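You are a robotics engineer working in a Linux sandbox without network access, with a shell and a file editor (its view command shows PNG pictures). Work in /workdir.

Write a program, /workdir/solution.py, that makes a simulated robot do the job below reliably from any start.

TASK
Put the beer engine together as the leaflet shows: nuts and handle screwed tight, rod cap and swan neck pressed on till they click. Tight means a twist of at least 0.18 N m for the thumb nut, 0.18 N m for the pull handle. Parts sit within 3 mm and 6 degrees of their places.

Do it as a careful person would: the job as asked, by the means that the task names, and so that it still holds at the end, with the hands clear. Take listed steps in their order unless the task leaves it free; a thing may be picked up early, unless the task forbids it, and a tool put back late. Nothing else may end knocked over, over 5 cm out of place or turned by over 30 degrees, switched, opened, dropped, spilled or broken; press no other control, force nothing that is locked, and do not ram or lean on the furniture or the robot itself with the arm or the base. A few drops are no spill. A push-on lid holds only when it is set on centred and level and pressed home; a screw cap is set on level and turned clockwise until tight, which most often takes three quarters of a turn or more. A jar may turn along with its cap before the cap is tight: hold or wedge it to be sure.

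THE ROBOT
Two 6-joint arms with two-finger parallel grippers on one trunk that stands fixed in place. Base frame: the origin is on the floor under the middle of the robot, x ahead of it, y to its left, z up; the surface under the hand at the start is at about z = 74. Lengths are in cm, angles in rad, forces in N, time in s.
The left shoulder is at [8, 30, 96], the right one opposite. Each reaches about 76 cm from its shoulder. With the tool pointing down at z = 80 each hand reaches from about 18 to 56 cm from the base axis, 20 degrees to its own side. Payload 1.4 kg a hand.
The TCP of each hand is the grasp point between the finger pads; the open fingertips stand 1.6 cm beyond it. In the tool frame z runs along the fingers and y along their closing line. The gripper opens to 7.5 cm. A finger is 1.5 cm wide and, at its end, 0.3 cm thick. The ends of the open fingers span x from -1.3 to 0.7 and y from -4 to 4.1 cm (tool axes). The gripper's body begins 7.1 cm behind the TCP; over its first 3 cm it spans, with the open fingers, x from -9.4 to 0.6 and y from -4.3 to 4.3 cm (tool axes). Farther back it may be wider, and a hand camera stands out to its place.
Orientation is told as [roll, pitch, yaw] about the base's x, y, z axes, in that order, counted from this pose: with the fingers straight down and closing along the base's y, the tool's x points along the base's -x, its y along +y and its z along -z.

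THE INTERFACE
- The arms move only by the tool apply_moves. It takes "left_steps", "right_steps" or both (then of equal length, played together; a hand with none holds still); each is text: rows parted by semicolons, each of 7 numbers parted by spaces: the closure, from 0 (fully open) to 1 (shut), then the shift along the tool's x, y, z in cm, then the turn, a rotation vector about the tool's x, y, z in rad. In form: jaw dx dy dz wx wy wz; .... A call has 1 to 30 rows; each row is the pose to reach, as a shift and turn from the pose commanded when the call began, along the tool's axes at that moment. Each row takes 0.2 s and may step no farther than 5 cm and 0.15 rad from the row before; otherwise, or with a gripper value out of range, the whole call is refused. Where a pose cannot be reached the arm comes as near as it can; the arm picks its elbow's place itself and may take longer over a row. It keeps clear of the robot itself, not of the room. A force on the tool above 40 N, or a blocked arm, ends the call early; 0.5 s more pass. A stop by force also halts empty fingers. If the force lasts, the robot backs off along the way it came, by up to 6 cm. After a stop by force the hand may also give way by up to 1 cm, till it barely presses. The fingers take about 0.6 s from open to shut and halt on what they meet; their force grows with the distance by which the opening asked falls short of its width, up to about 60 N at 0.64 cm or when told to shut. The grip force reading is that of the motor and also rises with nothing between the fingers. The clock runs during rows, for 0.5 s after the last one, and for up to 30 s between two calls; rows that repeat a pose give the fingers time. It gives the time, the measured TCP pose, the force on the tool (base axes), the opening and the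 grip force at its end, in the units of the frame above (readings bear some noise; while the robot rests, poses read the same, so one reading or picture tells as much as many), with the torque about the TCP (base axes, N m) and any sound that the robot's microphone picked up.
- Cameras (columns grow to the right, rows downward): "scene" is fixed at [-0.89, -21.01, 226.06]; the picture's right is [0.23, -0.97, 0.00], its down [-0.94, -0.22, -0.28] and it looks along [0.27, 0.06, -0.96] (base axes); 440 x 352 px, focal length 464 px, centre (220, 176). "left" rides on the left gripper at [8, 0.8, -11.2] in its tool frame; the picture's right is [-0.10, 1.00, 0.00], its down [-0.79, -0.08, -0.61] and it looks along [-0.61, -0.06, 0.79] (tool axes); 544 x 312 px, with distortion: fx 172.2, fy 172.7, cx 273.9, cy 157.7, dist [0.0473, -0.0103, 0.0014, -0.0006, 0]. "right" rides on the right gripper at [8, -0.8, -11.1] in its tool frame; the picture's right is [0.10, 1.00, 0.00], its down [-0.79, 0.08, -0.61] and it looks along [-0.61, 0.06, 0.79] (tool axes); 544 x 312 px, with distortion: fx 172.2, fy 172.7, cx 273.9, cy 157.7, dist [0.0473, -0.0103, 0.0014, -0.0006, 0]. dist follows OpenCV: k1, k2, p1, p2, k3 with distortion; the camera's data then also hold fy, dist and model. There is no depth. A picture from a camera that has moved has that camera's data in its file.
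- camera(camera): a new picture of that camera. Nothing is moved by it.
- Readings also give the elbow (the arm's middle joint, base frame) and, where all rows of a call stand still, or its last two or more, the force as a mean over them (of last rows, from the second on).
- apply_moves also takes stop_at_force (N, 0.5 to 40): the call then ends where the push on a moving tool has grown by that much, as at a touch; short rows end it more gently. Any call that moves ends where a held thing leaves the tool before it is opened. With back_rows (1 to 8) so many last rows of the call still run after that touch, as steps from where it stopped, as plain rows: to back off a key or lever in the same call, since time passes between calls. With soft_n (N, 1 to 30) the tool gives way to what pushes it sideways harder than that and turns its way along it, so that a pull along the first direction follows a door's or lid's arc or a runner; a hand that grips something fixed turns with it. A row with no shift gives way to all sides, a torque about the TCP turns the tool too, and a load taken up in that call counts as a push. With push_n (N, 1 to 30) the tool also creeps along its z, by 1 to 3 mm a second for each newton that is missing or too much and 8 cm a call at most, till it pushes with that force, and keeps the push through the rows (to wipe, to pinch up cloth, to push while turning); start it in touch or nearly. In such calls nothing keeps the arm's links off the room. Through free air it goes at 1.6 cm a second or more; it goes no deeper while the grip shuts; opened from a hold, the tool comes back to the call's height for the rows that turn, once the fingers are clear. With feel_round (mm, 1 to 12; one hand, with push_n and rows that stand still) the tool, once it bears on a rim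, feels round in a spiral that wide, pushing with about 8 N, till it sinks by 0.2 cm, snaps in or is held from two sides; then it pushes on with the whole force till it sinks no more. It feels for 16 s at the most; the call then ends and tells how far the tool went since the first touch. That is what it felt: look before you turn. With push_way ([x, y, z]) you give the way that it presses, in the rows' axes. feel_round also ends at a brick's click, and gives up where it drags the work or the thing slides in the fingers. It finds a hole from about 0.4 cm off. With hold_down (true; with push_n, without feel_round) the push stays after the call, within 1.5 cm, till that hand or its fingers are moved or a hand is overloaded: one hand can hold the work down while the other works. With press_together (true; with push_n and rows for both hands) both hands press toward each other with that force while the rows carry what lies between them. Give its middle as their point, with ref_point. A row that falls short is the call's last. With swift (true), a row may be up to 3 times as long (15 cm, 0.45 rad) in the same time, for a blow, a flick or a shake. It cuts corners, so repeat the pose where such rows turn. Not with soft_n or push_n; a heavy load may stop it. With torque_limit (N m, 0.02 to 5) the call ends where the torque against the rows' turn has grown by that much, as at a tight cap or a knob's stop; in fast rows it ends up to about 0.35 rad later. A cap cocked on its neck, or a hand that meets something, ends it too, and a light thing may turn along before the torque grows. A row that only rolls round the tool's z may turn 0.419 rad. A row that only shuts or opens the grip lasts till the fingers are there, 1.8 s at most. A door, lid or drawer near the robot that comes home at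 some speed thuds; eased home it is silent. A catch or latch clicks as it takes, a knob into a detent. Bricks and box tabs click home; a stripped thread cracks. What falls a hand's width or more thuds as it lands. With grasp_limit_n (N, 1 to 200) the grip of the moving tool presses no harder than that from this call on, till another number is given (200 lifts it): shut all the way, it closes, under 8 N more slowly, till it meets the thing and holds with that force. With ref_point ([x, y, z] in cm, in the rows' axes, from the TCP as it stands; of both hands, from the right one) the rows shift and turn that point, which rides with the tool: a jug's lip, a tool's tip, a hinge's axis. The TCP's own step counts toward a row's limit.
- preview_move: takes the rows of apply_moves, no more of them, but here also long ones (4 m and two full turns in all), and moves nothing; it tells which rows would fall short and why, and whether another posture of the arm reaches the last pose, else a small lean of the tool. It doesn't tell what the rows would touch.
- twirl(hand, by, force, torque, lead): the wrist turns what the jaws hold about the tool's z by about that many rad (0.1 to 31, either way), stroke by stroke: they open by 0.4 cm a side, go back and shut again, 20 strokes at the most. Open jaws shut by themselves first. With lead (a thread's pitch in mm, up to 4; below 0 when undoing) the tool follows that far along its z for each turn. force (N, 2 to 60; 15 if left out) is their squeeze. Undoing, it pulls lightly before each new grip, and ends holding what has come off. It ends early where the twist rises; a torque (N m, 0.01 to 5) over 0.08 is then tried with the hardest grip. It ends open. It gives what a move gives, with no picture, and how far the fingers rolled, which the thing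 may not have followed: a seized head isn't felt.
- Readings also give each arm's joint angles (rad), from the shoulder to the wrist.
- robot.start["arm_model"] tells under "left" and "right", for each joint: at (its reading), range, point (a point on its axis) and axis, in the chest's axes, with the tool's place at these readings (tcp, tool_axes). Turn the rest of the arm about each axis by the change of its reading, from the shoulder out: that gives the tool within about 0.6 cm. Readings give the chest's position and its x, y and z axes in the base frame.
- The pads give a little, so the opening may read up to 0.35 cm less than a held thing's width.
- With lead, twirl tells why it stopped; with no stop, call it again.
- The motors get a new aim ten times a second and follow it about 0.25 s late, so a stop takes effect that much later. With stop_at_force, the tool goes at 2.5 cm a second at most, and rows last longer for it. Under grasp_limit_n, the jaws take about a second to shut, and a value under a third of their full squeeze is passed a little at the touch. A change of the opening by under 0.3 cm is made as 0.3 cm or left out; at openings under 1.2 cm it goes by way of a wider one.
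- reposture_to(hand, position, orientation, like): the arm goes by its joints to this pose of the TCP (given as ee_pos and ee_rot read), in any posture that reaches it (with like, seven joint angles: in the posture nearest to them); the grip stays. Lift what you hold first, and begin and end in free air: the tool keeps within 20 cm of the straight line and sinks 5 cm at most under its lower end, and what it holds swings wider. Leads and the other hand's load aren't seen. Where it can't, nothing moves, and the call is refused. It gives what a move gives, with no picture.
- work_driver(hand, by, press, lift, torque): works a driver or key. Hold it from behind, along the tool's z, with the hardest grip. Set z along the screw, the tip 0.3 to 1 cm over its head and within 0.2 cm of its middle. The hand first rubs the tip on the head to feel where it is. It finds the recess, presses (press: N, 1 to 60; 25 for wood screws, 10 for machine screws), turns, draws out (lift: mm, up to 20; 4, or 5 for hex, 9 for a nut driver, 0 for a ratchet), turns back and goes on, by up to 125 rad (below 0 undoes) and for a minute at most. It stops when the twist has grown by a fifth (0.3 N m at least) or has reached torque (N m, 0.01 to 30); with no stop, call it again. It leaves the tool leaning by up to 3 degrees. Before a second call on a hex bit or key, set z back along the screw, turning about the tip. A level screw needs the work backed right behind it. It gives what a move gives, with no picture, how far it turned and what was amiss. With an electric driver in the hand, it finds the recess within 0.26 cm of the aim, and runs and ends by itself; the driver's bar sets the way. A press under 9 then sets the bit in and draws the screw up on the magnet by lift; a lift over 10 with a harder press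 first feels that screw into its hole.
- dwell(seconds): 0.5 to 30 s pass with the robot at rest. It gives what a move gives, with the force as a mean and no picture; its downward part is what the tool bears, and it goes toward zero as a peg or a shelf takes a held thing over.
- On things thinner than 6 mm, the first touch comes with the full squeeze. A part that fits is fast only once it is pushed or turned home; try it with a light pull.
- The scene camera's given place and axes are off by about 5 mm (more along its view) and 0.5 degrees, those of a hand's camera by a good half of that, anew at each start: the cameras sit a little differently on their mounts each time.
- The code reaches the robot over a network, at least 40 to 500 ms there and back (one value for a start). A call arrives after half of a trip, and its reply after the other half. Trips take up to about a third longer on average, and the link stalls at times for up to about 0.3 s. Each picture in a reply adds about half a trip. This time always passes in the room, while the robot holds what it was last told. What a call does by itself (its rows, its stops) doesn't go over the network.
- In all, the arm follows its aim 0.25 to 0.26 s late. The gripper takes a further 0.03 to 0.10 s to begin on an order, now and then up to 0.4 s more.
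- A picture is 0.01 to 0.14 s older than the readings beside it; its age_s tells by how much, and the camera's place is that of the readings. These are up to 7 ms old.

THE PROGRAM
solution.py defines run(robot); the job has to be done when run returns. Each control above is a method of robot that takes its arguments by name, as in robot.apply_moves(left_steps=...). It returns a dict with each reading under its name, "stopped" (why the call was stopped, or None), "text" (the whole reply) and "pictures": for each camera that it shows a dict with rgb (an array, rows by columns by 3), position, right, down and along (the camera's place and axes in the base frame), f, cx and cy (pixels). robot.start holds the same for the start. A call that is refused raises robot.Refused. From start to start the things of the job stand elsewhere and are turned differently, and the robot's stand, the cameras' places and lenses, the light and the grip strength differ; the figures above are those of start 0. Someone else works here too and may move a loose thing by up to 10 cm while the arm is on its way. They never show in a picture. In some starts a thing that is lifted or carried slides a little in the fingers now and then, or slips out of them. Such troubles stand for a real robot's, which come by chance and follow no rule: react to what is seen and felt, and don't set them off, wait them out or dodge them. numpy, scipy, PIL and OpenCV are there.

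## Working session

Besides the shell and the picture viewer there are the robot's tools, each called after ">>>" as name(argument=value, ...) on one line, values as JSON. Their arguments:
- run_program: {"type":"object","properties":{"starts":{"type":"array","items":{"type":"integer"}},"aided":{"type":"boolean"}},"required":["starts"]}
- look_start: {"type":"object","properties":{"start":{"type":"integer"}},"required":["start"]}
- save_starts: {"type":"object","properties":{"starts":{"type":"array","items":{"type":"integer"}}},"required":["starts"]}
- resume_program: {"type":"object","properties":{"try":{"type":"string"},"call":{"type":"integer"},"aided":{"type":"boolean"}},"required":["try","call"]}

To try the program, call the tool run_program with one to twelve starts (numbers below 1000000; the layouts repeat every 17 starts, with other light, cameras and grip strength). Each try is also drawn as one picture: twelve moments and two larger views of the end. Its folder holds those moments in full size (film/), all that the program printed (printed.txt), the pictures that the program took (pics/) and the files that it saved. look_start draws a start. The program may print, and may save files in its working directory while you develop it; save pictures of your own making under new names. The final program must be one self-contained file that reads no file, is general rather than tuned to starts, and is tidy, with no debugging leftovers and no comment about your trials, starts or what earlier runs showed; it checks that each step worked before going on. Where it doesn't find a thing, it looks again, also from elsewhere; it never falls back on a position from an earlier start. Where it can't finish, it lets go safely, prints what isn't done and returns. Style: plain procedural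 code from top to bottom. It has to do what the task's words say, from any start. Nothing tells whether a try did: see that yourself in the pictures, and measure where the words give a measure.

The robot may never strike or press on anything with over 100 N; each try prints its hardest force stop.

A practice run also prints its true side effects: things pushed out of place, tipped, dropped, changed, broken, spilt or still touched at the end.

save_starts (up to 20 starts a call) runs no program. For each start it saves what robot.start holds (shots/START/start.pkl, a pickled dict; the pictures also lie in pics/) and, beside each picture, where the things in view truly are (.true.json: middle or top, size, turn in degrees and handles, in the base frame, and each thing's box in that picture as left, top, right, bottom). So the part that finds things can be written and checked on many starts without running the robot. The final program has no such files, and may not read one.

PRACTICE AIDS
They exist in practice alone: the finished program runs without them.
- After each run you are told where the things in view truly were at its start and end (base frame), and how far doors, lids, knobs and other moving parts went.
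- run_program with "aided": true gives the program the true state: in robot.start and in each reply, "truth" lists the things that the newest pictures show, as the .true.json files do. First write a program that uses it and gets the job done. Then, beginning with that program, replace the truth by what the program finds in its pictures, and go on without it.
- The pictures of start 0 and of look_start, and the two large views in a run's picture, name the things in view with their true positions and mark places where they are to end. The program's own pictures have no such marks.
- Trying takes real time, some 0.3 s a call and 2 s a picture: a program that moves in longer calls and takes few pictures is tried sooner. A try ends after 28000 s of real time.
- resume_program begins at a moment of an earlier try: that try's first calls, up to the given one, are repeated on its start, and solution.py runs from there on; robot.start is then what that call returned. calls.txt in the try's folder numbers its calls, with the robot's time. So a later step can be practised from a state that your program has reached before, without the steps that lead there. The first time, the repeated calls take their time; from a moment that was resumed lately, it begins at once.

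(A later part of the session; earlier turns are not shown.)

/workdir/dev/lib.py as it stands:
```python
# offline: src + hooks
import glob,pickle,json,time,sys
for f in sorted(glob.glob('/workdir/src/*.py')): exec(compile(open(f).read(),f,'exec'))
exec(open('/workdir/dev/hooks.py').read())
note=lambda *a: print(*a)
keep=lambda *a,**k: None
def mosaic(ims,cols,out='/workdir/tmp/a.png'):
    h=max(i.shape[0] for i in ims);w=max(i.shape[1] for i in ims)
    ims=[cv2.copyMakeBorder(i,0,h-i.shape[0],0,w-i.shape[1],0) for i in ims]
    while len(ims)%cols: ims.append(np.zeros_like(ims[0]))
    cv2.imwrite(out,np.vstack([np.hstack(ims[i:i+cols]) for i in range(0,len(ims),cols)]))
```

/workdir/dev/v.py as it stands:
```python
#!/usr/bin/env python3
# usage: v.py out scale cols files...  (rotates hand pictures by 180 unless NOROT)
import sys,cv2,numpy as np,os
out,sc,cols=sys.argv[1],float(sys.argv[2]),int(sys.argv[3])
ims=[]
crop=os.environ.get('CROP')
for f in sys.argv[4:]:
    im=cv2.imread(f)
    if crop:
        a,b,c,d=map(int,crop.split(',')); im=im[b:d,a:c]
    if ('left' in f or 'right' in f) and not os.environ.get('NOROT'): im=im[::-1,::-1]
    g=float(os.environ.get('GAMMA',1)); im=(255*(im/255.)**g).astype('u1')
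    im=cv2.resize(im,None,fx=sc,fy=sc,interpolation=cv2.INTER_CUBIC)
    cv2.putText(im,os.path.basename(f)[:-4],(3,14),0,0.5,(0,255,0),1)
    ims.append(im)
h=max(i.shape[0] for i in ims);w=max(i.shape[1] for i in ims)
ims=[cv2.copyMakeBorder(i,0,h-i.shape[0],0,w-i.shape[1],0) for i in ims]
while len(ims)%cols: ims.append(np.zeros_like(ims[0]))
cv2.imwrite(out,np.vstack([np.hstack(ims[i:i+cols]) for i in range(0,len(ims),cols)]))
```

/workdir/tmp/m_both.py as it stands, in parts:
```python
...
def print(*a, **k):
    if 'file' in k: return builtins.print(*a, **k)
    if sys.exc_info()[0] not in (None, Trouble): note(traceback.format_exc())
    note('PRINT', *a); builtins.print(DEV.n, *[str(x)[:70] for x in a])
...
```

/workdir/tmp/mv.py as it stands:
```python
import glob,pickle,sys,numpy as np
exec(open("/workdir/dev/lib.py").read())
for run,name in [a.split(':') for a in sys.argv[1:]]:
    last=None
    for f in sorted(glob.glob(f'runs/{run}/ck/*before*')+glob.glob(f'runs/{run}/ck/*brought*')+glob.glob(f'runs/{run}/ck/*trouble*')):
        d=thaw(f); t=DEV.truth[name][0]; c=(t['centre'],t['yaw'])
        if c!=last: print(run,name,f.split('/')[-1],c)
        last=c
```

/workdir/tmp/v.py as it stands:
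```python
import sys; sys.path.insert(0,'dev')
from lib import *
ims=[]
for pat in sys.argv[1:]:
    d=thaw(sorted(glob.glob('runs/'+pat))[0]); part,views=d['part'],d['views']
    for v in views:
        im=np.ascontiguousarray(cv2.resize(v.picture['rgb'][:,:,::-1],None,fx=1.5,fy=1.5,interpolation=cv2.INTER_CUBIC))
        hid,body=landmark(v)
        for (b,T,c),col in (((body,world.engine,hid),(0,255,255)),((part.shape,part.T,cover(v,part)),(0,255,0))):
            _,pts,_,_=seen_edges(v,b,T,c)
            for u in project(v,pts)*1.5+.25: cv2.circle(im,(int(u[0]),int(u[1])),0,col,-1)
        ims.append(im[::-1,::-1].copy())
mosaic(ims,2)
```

View /workdir/tmp/a.png

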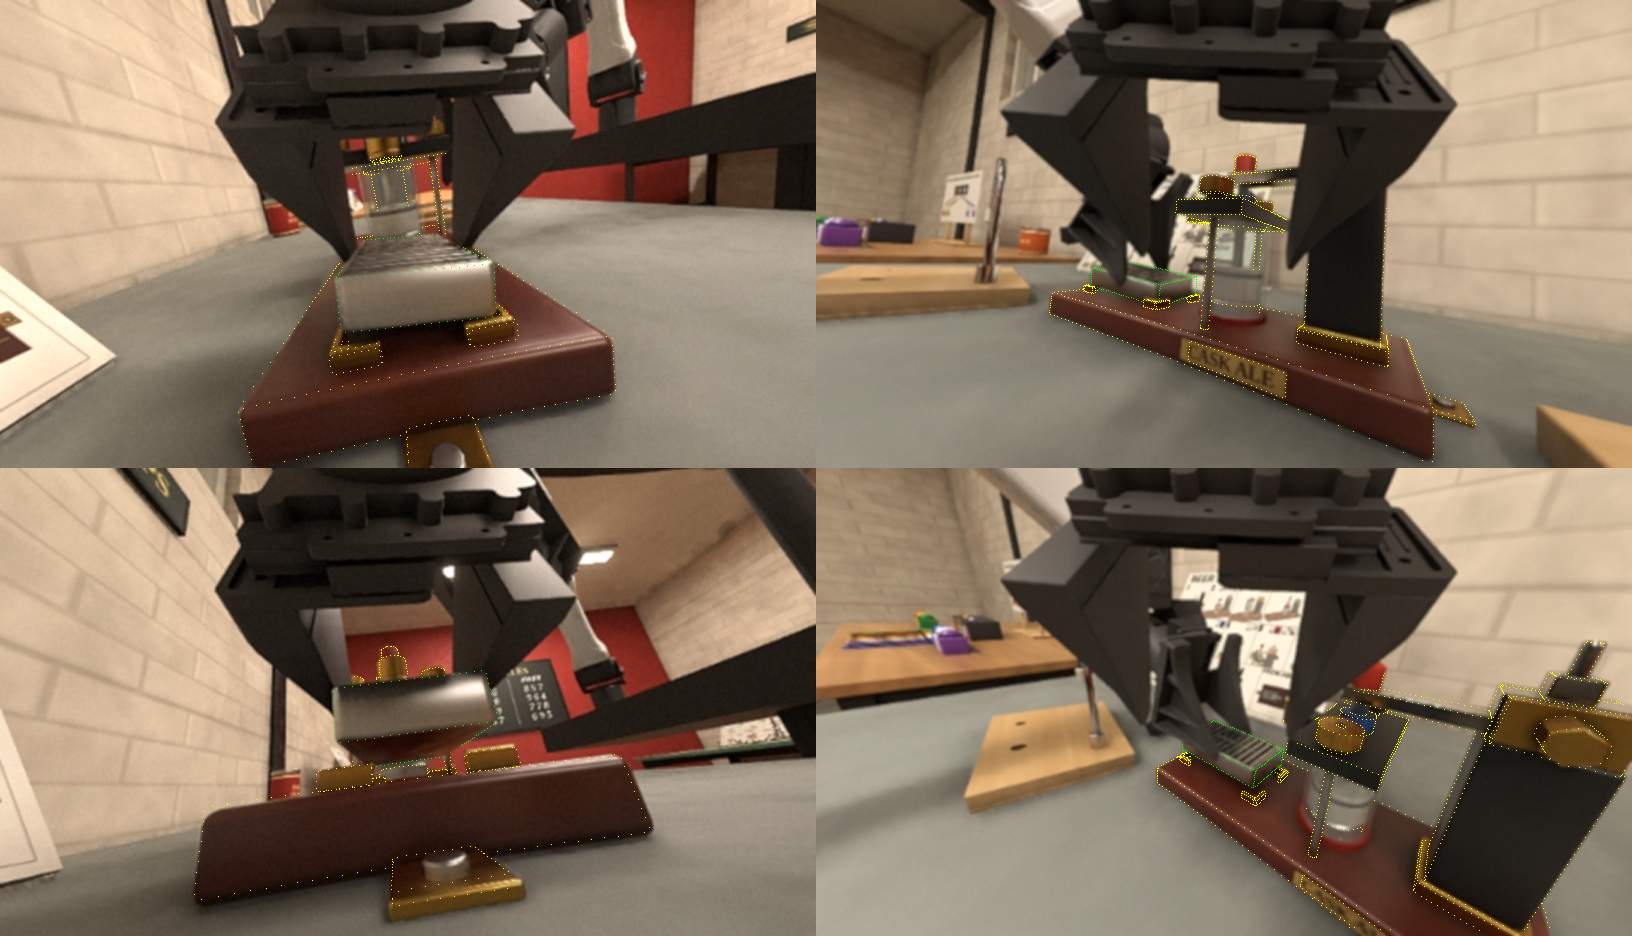

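```bash
cd /workdir && cat > tmp/drip.py <<'E'
import glob,re,sys
for run in sorted(glob.glob('runs/05[1-4]_*')):
    L=open(run+'/log.txt').read().split('\n'); on=False; out=[]; plan=''; pre=None; pushed=False
    for l in L:
        if 'STEP 11' in l: on=True
        if 'STEP 12' in l: on=False
        if not on: continue
        if 'PLAN' in l: plan=re.sub(r'.*PLAN drip catcher','',l)
        m=re.search(r'measure drip catcher \[([^\]]*)\] z\[([^\]]*)\]',l)
        f=re.search(r'F \[([^\]]*)\]',l)
        if f and float(f[1].split()[2])>=4: pushed=True
        if m:
            p=[float(x) for x in m[1].split()]; z=[float(x) for x in m[2].split()]
            if pushed and pre and pre[0][2]>2.85: out.append(f"({pre[0][0]+11.35:+.2f}>{p[0]+11.35:+.2f},{p[1]:+.2f} z{p[2]:.2f} t{z[0]:+.1f})")
            pre=(p,z); pushed=False
    print(run[5:], re.sub(r' +',' ',plan)[:60].replace('final True width 5.6 ','').replace('score ',''), ' '.join(out[:4]))
E
python3 tmp/drip.py
```

```text
051_start26  left 0.40 tilt 56 az -83 G [2.5  (-0.06>-0.02,-0.02 z3.27 t+3.9) (-0.13>-0.25,+0.26 z3.26 t+4.5) (-0.07>+0.15,+0.03 z2.67 t-0.3)
052_start18  left 1.06 tilt 0 az -0 G [-1.9 - (-0.05>+0.05,-0.03 z2.16 t-0.9)
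052_start22  left 0.49 tilt 56 az -83 G [1. 0 (-0.04>+0.07,+0.10 z2.67 t-0.1)
052_start23  left 0.91 tilt 45 az -90 G [1.36 (-0.10>+0.11,+0.03 z2.42 t+2.1)
052_start25  left 0.35 tilt 42 az -73 G [-2.6 (+0.00>+0.00,-0.09 z2.91 t-0.3) (+0.00>-0.02,-0.08 z2.93 t-0.4)
052_start30  left 0.83 tilt 11 az -64 G [-1.9 (+0.01>+0.39,-0.01 z3.03 t-1.2) (+0.00>+0.00,+0.10 z2.41 t-1.1)
052_start34  left 0.83 tilt 50 az -86 G [-2.6 (+0.02>+0.17,+0.16 z2.18 t-0.0)
052_start36  left 1.05 tilt 40 az -90 G [0.66 (-0.03>+0.12,-0.02 z2.17 t-0.2)
052_start37  left 0.40 tilt 42 az -73 G [1.4  (+0.24>+0.23,+0.14 z2.83 t+1.1)
052_start41  left 0.90 tilt 50 az -90 G [-1.3 (+0.00>+0.02,+0.07 z2.50 t+3.4) (-0.14>-0.15,+0.08 z2.57 t+3.3) (-0.04>+0.13,+0.12 z2.92 t-0.2) (+0.13>+0.16,+0.07 z2.92 t-0.3)
052_start44  left 0.83 tilt 50 az -86 G [-1.3 (+0.19>+0.17,+0.04 z2.43 t-0.6)
052_start45  left 0.70 tilt 50 az -86 G [-2.6 (-0.09>+0.02,+0.05 z3.06 t-0.1) (-0.11>-0.03,+0.17 z3.09 t-0.5) (-0.10>-0.12,+0.04 z3.03 t+0.3) (+0.19>+0.17,+0.20 z2.32 t+1.0)
052_start48  left 0.55 tilt 46 az -80 G [1.36 (-0.19>+0.01,+0.07 z2.67 t-0.3)
053_start35  left 1.06 tilt 0 az -0 G [-1.9 - (+0.00>+0.16,-0.04 z2.07 t-0.8)
053_start38  left 0.90 tilt 40 az -90 G [-2.8 (+0.05>+0.07,-0.01 z2.79 t-0.4) (-0.14>-0.16,+0.19 z2.96 t+1.1) (+0.04>+0.12,-0.17 z2.11 t-2.0)
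053_start39  left 0.48 tilt 51 az -82 G [1.34 (-0.06>+0.11,-0.03 z2.73 t+0.6)
053_start40  left 0.91 tilt 45 az -90 G [-1.3 (+0.04>+0.26,+0.05 z2.25 t-0.7)
053_start42  left 0.39 tilt 42 az -73 G [-1.4 (-0.09>-0.06,+0.04 z2.82 t+1.4)
053_start43  
053_start46  left 1.03 tilt 30 az -90 G [-2.1 (+0.05>-0.02,+0.02 z2.31 t-1.6)
053_start47  left 0.83 tilt 11 az -64 G [-0.0 (+0.01>+0.10,+0.03 z2.39 t-1.1)
053_start49  left 0.26 tilt 52 az -78 G [-2.6 (-0.14>-0.06,+0.15 z3.10 t-1.2) (-0.06>-0.05,+0.20 z2.89 t+1.6) (-0.05>+0.06,+0.19 z2.79 t+1.9)
053_start50  left 0.33 tilt 52 az -78 G [-0.6 (+0.04>+0.06,+0.06 z2.89 t-0.1) (+0.06>+0.05,+0.07 z2.88 t+0.1)
053_start51  left 0.82 tilt 50 az -86 G [-2.6 (-0.06>+0.10,+0.12 z2.40 t+0.1)
053_start53  left 1.05 tilt 40 az -90 G [0.66 (-0.02>+0.04,+0.01 z2.19 t-0.8)
054_start43  left 0.39 tilt 52 az -78 G [-1.3 (-0.07>-0.05,-0.08 z2.88 t+0.2) (-0.05>-0.03,-0.08 z2.81 t-0.2)
054_start54  left 0.40 tilt 42 az -73 G [1.4  (-0.01>+0.17,+0.10 z2.87 t-0.9) (+0.17>+0.07,+0.07 z2.78 t+0.6)
054_start55  left 0.90 tilt 40 az -90 G [-2.8 (-0.04>+0.03,+0.05 z2.78 t-0.6) (-0.01>+0.03,-0.07 z2.11 t-2.1)
054_start56  left 0.48 tilt 56 az -83 G [-2.5 (-0.01>-0.10,+0.23 z2.49 t+2.4)
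054_start57  left 0.91 tilt 45 az -90 G [1.36 (-0.16>-0.05,+0.22 z2.74 t+3.1) (-0.13>-0.04,+0.20 z2.76 t+3.1) (-0.09>-0.05,+0.11 z2.60 t+3.0) (-0.14>-0.12,+0.19 z2.54 t+3.3)
054_start59  left 0.39 tilt 42 az -73 G [-1.4 (-0.02>-0.01,+0.05 z2.79 t+1.3)
054_start60  left 0.39 tilt 52 az -78 G [1.34 (-0.12>+0.19,+0.07 z2.65 t-0.4)
054_start61  left 0.83 tilt 45 az -85 G [-0.6 (-0.01>+0.10,+0.10 z2.70 t+2.6) (-0.18>-0.05,+0.14 z2.83 t+1.8) (+0.01>+0.13,-0.19 z3.17 t-0.4) (+0.04>+0.03,+0.23 z2.87 t+1.6)
054_start62  left 0.73 tilt 55 az -87 G [-3.  (-0.12>+0.04,+0.09 z2.42 t+0.1)
054_start65  left 0.54 tilt 46 az -80 G [-1.3 (-0.07>-0.10,+0.05 z2.87 t+3.1) (-0.10>-0.05,+0.07 z2.93 t+3.9) (-0.05>-0.49,+0.17 z2.97 t+5.9) (-0.02>+0.21,+0.07 z2.38 t+1.6)
054_start66  left 0.27 tilt 52 az -78 G [ 2.6 (+0.19>+0.08,+0.10 z2.95 t-0.4) (+0.08>+0.09,+0.08 z2.92 t-0.1)
054_start67  left 0.31 tilt 47 az -75 G [-2.6 (+0.02>+0.03,+0.01 z3.02 t-0.2) (+0.03>+0.06,+0.01 z2.96 t-0.1)
```

```bash
cd /workdir && python3 dev/lg.py 54:43 1186 1245 all | cut -c1-200 | head -40; python3 tmp/mv.py '054_start43:pivot pin' | tail; python3 dev/lg.py 54:43 904 950 | cut -c1-160 | tail -22
```

```text
== 054_start43
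1186  . r 4 at [10.23 -3.37 26.54] F [-8 3 0] w 1.05 
1188 CHECK pump clip [8.64 -.07 15.92] z[-.3 .] yaw-.6 sc [.43 .31] e-t [.32 -.18 -.08] tt 4 z [89.9, 98.6]
1188 STEP 14 pull handle (378, 221)
1188 PLAN pull handle right score .65 final True width 3.64 tilt 65 az 50 G [-1.08 . 13.8]
1189  . r 28 at [37.04 -14.03 24.38] F [2 0 0] w 5.05 
1190 sight .57 [98] stand [.1 .19 .19] e-t [-.01 -.31 .08] tt 0 z [76.0, 95.0]
1191  . r 3 at [36.96 -14.19 17.33] F [2 1 2] w 5.05 
1192 sight .74 [158] stand [.14 .17 .22] e-t [-.02 -.3 .08] tt 0 z [76.0, 95.0]
1193  . r 4 at [35.98 -11.83 16.1] F [-2 1 1] w 5.05 
1194 sight .68 [164] stand [.16 .07 .24] e-t [-.04 -.26 .07] tt 0 z [76.0, 95.0]
1195  . r 3 at [35.86 -11.19 16.02] F [-3 0 1] w 5.05 
1196  . r 1 {'grasp_limit_n': 6} at [35.86 -11.22 15.94] F [0 0 -1] w 3.69 
1197  . r 1 {'grasp_limit_n': 55} at [35.9 -11.19 15.94] F [-3 1 0] w 3.63 
1198  . r 4 at [35.93 -11.05 20.13] F [1 1 -7] w 3.04 
1198 PRINT pull handle: the pull handle slipped out of the hand
1199  . l 13 at [-41.75 -36.5 32.12] F [1 2 2] w 7.47 
1200  . r 12 at [36.4 -36.44 31.91] F [0 0 -5] w 3.01 
1201  . l 5 at [-37.58 -24.39 27.12] F [-2 -1 -2] w 7.47 
1203  . l 5 at [-33.63 -36.79 27.25] F [2 0 3] w 7.47 
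1205  . l 8 at [-36.72 -25.03 26.94] F [-3 0 -3] w 7.47 
1207  . l 12 at [-27.63 -24.55 27.02] F [2 0 0] w 7.47 
1209  . l 4 at [-26.5 -14.86 30.04] F [-6 1 -4] w 7.47 
1211  . l 13 at [-42.89 -19.51 29.91] F [-3 1 -2] w 7.47 
1213  . l 11 at [-44.5 -38.21 27.01] F [-3 -1 -2] w 7.47 
1215  . l 5 at [-41.58 -36.15 31.92] F [0 0 0] w 7.47 
1216  . r 6 at [35.2 -30.15 27.68] F [-2 1 -2] w 7.5 heard: thud, thud, thud
1218  . r 9 at [26.08 -26.7 27.82] F [1 -1 1] w 7.5 
1220  . r 8 at [26.62 -37.07 27.78] F [3 0 1] w 7.5 
1222  . r 7 at [28.81 -15.09 30.7] F [1 0 2] w 7.5 
1224  . r 4 at [39.27 -17.12 30.54] F [-1 0 0] w 7.5 
1226  . r 7 at [33.79 -39.9 30.8] F [1 0 0] w 7.5 
1228  . r 3 at [41.75 -42.03 30.69] F [-1 1 -1] w 7.5 
1230  . r 5 at [36.4 -36.02 31.84] F [0 1 -1] w 7.5 
1230 rank 14 pull handle [23.7 -59.6 75.7] tilt 89 yaw 84 merit .09 sure False err [68.4 -20.7 73.9] tt 89 yaw -93.0 [.09 .08 .08 .08 .08 .07 .02]
1231  . r 11 at [56.23 -55.15 10.46] F [0 1 0] w 7.5 
1233  . r 25 at [44.08 -26.01 25.38] F [-2 1 -1] w 7.5 
1235  . r 17 at [63.34 -54.33 25.12] F [0 1 0] w 7.5 
1236 rank 3 pull handle [26.6 -67. 83.4] tilt 0 yaw -8 merit .09 sure False err [71.3 -28.1 81.6] tt 89 yaw -93.0 [.08 .08 .09 .08 .06 .06 .04]
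1236  own [-.04 -.39 .02] .23 .128
054_start43 pivot pin 0071_before_0.pkl ([50.8, -31.0, 76.8], -109.0)
054_start43 pivot pin 0922_brought_10.pkl ([55.0, -11.1, 88.7], -91.0)
054_start43 pivot pin 0950_before_11.pkl ([60.3, -11.1, 88.8], -76.0)
054_start43 pivot pin 1188_before_14.pkl ([60.3, -11.0, 88.8], -77.0)
== 054_start43
904 CHECK rod cap [.02 .04 14.65] z[. -.1] yaw0.0 sc [.31 .45] e-t [.1 -.01 -.09] tt 0 z [88.7, 90.5]
904 STEP 10 pivot pin (378, 191)
904 PLAN pivot pin right score .39 final True width 1.64 tilt 79 az 49 G [.82 . 6.62]
917 load .26 [28] e-t [.34 -.22 .1] tt 89 z [77.9, 79.5]
920 load .25 [28] e-t [.69 -.18 -.22] tt 90 z [87.6, 89.8]
922 INHAND pivot pin [-.29 -. .39] [-.1 -4.9 -.3]
922 m [8.81 -2.96 14.75] z[-5.2 -57.] yaw-5.7 sc [.52 .41 .42 .32] e-t [1.14 -.01 -.04] tt 90 z [87.6, 89.8] 
925 m [8.66 -2.26 14.62] z[.3 -57.3] yaw0.3 sc [.55 .37 .41 .13] e-t [1.12 .14 -.08] tt 88 z [87.5, 89.9] 
928 m [8.66 -2.33 14.75] z[.4 -57.3] yaw0.4 sc [.55 .36 .42 .15] e-t [1.15 .14 -.05] tt 88 z [87.7, 90.0] 
932 m [8.31 -1.11 14.6] z[.8 -57.3] yaw0.9 sc [.55 .26 .41 .14] e-t [1.27 .17 -.17] tt 88 z [87.6, 90.0] 
945 m [8.09 2.49 14.58] z[.9 -57.3] yaw1.1 sc [.53 .29 .41 .15] e-t [1.27 .38 -.28] tt 88 z [87.7, 90.0] 
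945 SEATED pivot pin -.1 [8.09 2.49 14.58] z[.9 -57.3] yaw1.1
950 CHECK pivot pin [8.55 2.35 14.7] z[. -57.3] yaw0.0 sc [.14 .17] e-t [1.13 -.04 -.15] tt 92 z [87.6, 89.9]
950 STEP 11 drip catcher (378, 195)
950 PLAN drip catcher left score .39 final True width 5.6 tilt 52 az -78 G [-1.34 -. 2.2]
```

```bash
cd /workdir && grep -h -A14 "STEP 14" runs/054_*/log.txt | grep -E "PLAN|grasp_limit|load" | sed -E 's/ +/ /g' | cut -c1-190
```

```text
[1188 1822s 2788r] PLAN pull handle right score 0.65 final True width 3.64 tilt 65 az 50 G [-1.08 0. 13.8 ]
[1196 1836s 2800r] . r 1 {'grasp_limit_n': 6} at [ 35.86 -11.22 15.94] F [ 0 0 -1] w 3.69 
[1197 1837s 2802r] . r 1 {'grasp_limit_n': 55} at [ 35.9 -11.19 15.94] F [-3 1 0] w 3.63 
[1100 1691s 2527r] PLAN pull handle right score 0.54 final True width 3.64 tilt 70 az 55 G [-1.11 0. 13.7 ]
[1110 1703s 2536r] . r 1 {'grasp_limit_n': 6} at [38.62 -3.35 15.8 ] F [0 0 1] w 3.68 
[1111 1704s 2536r] . r 1 {'grasp_limit_n': 55} at [38.56 -3.39 15.79] F [-1 1 0] w 3.6 
[1113 1706s 2538r] load pull handle score 0.68 [137] x [ 0.41 0.2 0.47 -0.27 0.54 0.63 0.18] est-true [-0.07 0.24 0.04] true tilt 0 yaw -66.0 (est -3) z [80.1, 99.1]
[1778 2891s 3955r] PLAN pull handle right score 0.83 final True width 3.64 tilt 55 az 55 G [-0.69 0. 13.64]
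[1786 2907s 3968r] . r 1 {'grasp_limit_n': 6} at [36.37 -5.67 15.82] F [ 1 -1 0] w 3.7 stops so far: 1, the hardest at 50 N
[1787 2909s 3969r] . r 1 {'grasp_limit_n': 55} at [36.43 -5.64 15.8 ] F [-2 1 0] w 3.64 stops so far: 1, the hardest at 50 N
[1789 2910s 3972r] load pull handle score 0.55 [188] x [-0.09 -0.25 -0.34 0.22 0.32 -0.24 -0.16] est-true [ 0.02 -0.08 0.24] true tilt 0 yaw -90.0 (est -25) z [80.2, 99.2]
[1375 2252s 3273r] PLAN pull handle right score 0.67 final True width 3.64 tilt 65 az 50 G [-1.08 0. 13.8 ]
[1385 2269s 3288r] . r 1 {'grasp_limit_n': 6} at [33.94 -6.17 15.84] F [-1 1 0] w 3.71 
[1386 2271s 3289r] . r 1 {'grasp_limit_n': 55} at [33.89 -6.16 15.84] F [0 1 0] w 3.62 
[1388 2272s 3292r] load pull handle score 0.65 [161] x [-0.41 -1.04 -0.47 0.54 0.3 -0.39 -0.25] est-true [ 0.05 -0.08 0.24] true tilt 0 yaw -83.0 (est -8) z [80.1, 99.1]
[1139 1850s 2704r] PLAN pull handle right score 0.62 final True width 3.64 tilt 70 az 55 G [-1.11 0. 13.7 ]
[1148 1863s 2714r] . r 1 {'grasp_limit_n': 6} at [35.74 5.2 15.76] F [-1 0 1] w 3.7 
[1149 1864s 2716r] . r 1 {'grasp_limit_n': 55} at [35.75 5.2 15.79] F [0 0 0] w 3.63 
[1151 1866s 2718r] load pull handle score 0.65 [160] x [ 0.39 0.61 0.5 -0.2 0.41 -0.04 0.24] est-true [0.39 0.04 0.13] true tilt 1 yaw -104.0 (est 3) z [79.9, 99.0]
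[1386 2186s 3166r] PLAN pull handle right score 0.65 final True width 3.64 tilt 65 az 50 G [-1.08 0. 13.8 ]
[1396 2202s 3179r] . r 1 {'grasp_limit_n': 6} at [ 35.78 -11.34 15.8 ] F [-2 2 1] w 3.71 
[1397 2203s 3181r] . r 1 {'grasp_limit_n': 55} at [ 35.81 -11.33 15.83] F [-2 0 0] w 3.64 
[1399 2205s 3183r] load pull handle score 0.65 [155] x [-0.37 -1.12 -0.01 0.37 0.15 0.06 -0.07] est-true [ 0.14 -0.41 0.13] true tilt 0 yaw -109.0 (est 21) z [80.0, 99.0]
[970 1498s 2301r] PLAN pull handle right score 0.95 final True width 3.64 tilt 45 az 35 G [-0.64 0. 13.75]
[979 1512s 2314r] . r 1 {'grasp_limit_n': 6} at [38.51 -5.61 15.86] F [ 2 -1 1] w 3.68 
[980 1513s 2315r] . r 1 {'grasp_limit_n': 55} at [38.53 -5.62 15.85] F [ 0 -1 1] w 3.63 
[982 1515s 2318r] load pull handle score 0.55 [208] x [ 1.25 0.53 0.45 -0.18 -0.22 0.03 0.12] est-true [ 0.31 -0.28 -0.02] true tilt 0 yaw -89.0 (est -24) z [80.0, 99.1]
[1012 1586s 2360r] PLAN pull handle right score 0.54 final True width 3.64 tilt 70 az 55 G [-1.11 0. 13.7 ]
[1021 1596s 2371r] . r 1 {'grasp_limit_n': 6} at [36.83 -6.41 15.93] F [ 1 -1 0] w 3.68 
[1022 1598s 2372r] . r 1 {'grasp_limit_n': 55} at [36.87 -6.41 15.93] F [ 0 0 -1] w 3.61 
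[1024 1599s 2374r] load pull handle score 0.62 [136] x [ 0.55 0.19 -0.54 -0.19 0.96 0.43 -0.23] est-true [-0.01 -0.31 0.21] true tilt 0 yaw -90.0 (est 5) z [80.0, 99.0]
[922 1404s 2177r] PLAN pull handle right score 0.75 final True width 3.64 tilt 55 az 35 G [-0.69 0. 13.64]
[930 1414s 2185r] . r 1 {'grasp_limit_n': 6} at [41.23 -2.27 15.75] F [-1 1 1] w 3.69 
[931 1416s 2187r] . r 1 {'grasp_limit_n': 55} at [41.25 -2.28 15.75] F [-1 0 0] w 3.64 
[933 1417s 2189r] load pull handle score 0.59 [174] x [ 0.11 0.4 -0.4 -0.31 0.17 0.3 -0.16] est-true [ 0.22 -0.35 0.41] true tilt 0 yaw -89.0 (est -24) z [79.9, 99.0]
[1197 1869s 2631r] PLAN pull handle right score 0.82 final True width 3.64 tilt 55 az 35 G [-0.69 0. 13.64]
[1206 1881s 2641r] . r 1 {'grasp_limit_n': 6} at [39.85 -2.47 15.64] F [ 1 0 -1] w 3.71 
[1207 1882s 2642r] . r 1 {'grasp_limit_n': 55} at [39.83 -2.46 15.64] F [0 0 0] w 3.63 
[1209 1883s 2644r] load pull handle score 0.58 [198] x [-0.31 -0.4 -0.75 -0.13 0.11 0.33 -0.32] est-true [ 0.23 -0.52 0.33] true tilt 1 yaw -98.0 (est -24) z [79.8, 98.8]
```

```bash
cd /workdir && export OMP_NUM_THREADS=1; python3 dev/lg.py 54:43 904 950 all | cut -c1-160; ls runs/054_start43/ck | grep -E "^09[0-5]"; python3 tmp/v.py '054_start43/ck/0922_v_measure*' '054_start43/ck/0950_v_check*'
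```

```text
== 054_start43
904 CHECK rod cap [.02 .04 14.65] z[. -.1] yaw0.0 sc [.31 .45] e-t [.1 -.01 -.09] tt 0 z [88.7, 90.5]
904 STEP 10 pivot pin (378, 191)
904 PLAN pivot pin right score .39 final True width 1.64 tilt 79 az 49 G [.82 . 6.62]
905  . r 16 at [26.64 -16.74 13.26] F [2 1 1] w 3.07 
906 sight .44 [79] stand [-.02 .06 .04] e-t [.02 -.28 .05] tt 90 z [76.0, 77.6]
907  . r 3 at [26.59 -16.7 6.51] F [0 0 1] w 3.07 
908  . r 1 at [26.7 -16.8 6.28] F [0 0 2] w 3.07 
909 sight .29 [67] stand [-.13 .05 .18] e-t [.07 -.27 .05] tt 90 z [76.0, 77.6]
910  . r 4 at [27.41 -15.05 4.06] F [-2 1 1] w 3.07 
911 sight .23 [43] stand [-.15 .06 .22] e-t [.08 -.28 .05] tt 90 z [76.0, 77.6]
912  . r 3 at [27.47 -14.37 3.74] F [-3 1 1] w 3.07 
913  . r 1 at [27.45 -14.36 3.7] F [-2 0 2] w 3.07 
914  . r 1 {'grasp_limit_n': 6} at [27.41 -14.36 3.71] F [-1 0 2] w 1.71 
915  . r 1 {'grasp_limit_n': 40} at [27.43 -14.37 3.71] F [-1 0 3] w 1.67 
916  . r 3 at [27.39 -14.89 5.79] F [4 0 -2] w 1.67 
917 load .26 [28] e-t [.34 -.22 .1] tt 89 z [77.9, 79.5]
918  . r 13 at [9.62 -10. 14.78] F [-3 0 2] w 1.67 
919  . l 5 at [-21.56 1.38 21.41] F [-4 -2 -1] w 7.5 
920 load .25 [28] e-t [.69 -.18 -.22] tt 90 z [87.6, 89.8]
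922 INHAND pivot pin [-.29 -. .39] [-.1 -4.9 -.3]
922 m [8.81 -2.96 14.75] z[-5.2 -57.] yaw-5.7 sc [.52 .41 .42 .32] e-t [1.14 -.01 -.04] tt 90 z [87.6, 89.8] 
923  . r 6 at [9.98 -9.33 14.99] F [-3 0 0] w 1.67 
925 m [8.66 -2.26 14.62] z[.3 -57.3] yaw0.3 sc [.55 .37 .41 .13] e-t [1.12 .14 -.08] tt 88 z [87.5, 89.9] 
926  . r 5 at [9.72 -9.42 15.12] F [-2 0 0] w 1.67 
928 m [8.66 -2.33 14.75] z[.4 -57.3] yaw0.4 sc [.55 .36 .42 .15] e-t [1.15 .14 -.05] tt 88 z [87.7, 90.0] 
929  . r 4 at [9.76 -8.72 15.2] F [-2 0 2] w 1.67 
930  . r 4 at [9.7 -8.16 15.08] F [-2 -1 1] w 1.67 
932 m [8.31 -1.11 14.6] z[.8 -57.3] yaw0.9 sc [.55 .26 .41 .14] e-t [1.27 .17 -.17] tt 88 z [87.6, 90.0] 
933  . r 4 at [9.77 -7.78 15.15] F [-4 -1 1] w 1.67 
934  . r 3 at [9.76 -7.18 15.08] F [-2 0 1] w 1.67 
935  . r 5 at [9.75 -6.47 15.14] F [-4 0 0] w 1.67 
936  . r 5 at [9.78 -5.95 15.18] F [-5 -1 1] w 1.67 
937  . r 4 at [9.76 -5.22 15.14] F [-5 0 1] w 1.67 
938  . r 5 at [9.69 -4.71 15.1] F [-6 0 2] w 1.67 
939  . r 1 at [9.71 -4.55 15.08] F [-3 -1 0] w 1.67 
940  . r 1 at [9.77 -4.53 15.09] F [-5 -1 1] w 1.67 
941  . r 1 at [9.77 -4.53 15.1] F [-6 -2 -1] w 1.67 
942  . r 1 at [9.75 -4.52 15.02] F [-16 -3 1] w 1.67 
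943  . r 1 at [9.76 -4.53 15.02] F [-14 -1 0] w 1.67 
945 m [8.09 2.49 14.58] z[.9 -57.3] yaw1.1 sc [.53 .29 .41 .15] e-t [1.27 .38 -.28] tt 88 z [87.7, 90.0] 
945 SEATED pivot pin -.1 [8.09 2.49 14.58] z[.9 -57.3] yaw1.1
946  . r 1 at [9.57 -4.51 15.1] F [-3 -1 -1] w 1.67 
947  . r 1 at [9.66 -4.16 15.15] F [0 0 1] w 2.36 
948  . r 4 at [12.05 -6.31 15.68] F [4 0 -2] w 2.36 
950 CHECK pivot pin [8.55 2.35 14.7] z[. -57.3] yaw0.0 sc [.14 .17] e-t [1.13 -.04 -.15] tt 92 z [87.6, 89.9]
950 STEP 11 drip catcher (378, 195)
950 PLAN drip catcher left score .39 final True width 5.6 tilt 52 az -78 G [-1.34 -. 2.2]
0904_before_10.pkl
0904_v_check_rod_cap.pkl
0906_v_sight_pivot_pin.pkl
0909_v_sight_pivot_pin.pkl
0911_v_sight_pivot_pin.pkl
0917_v_load_pivot_pin.pkl
0920_v_load_pivot_pin.pkl
0922_brought_10.pkl
0922_v_measure_pivot_pin.pkl
0925_v_measure_pivot_pin.pkl
0928_v_measure_pivot_pin.pkl
0932_v_measure_pivot_pin.pkl
0945_v_measure_pivot_pin.pkl
0950_before_11.pkl
0950_v_check_pivot_pin.pkl
0952_v_sight_drip_catcher.pkl
0955_v_sight_drip_catcher.pkl
0957_v_sight_drip_catcher.pkl
```

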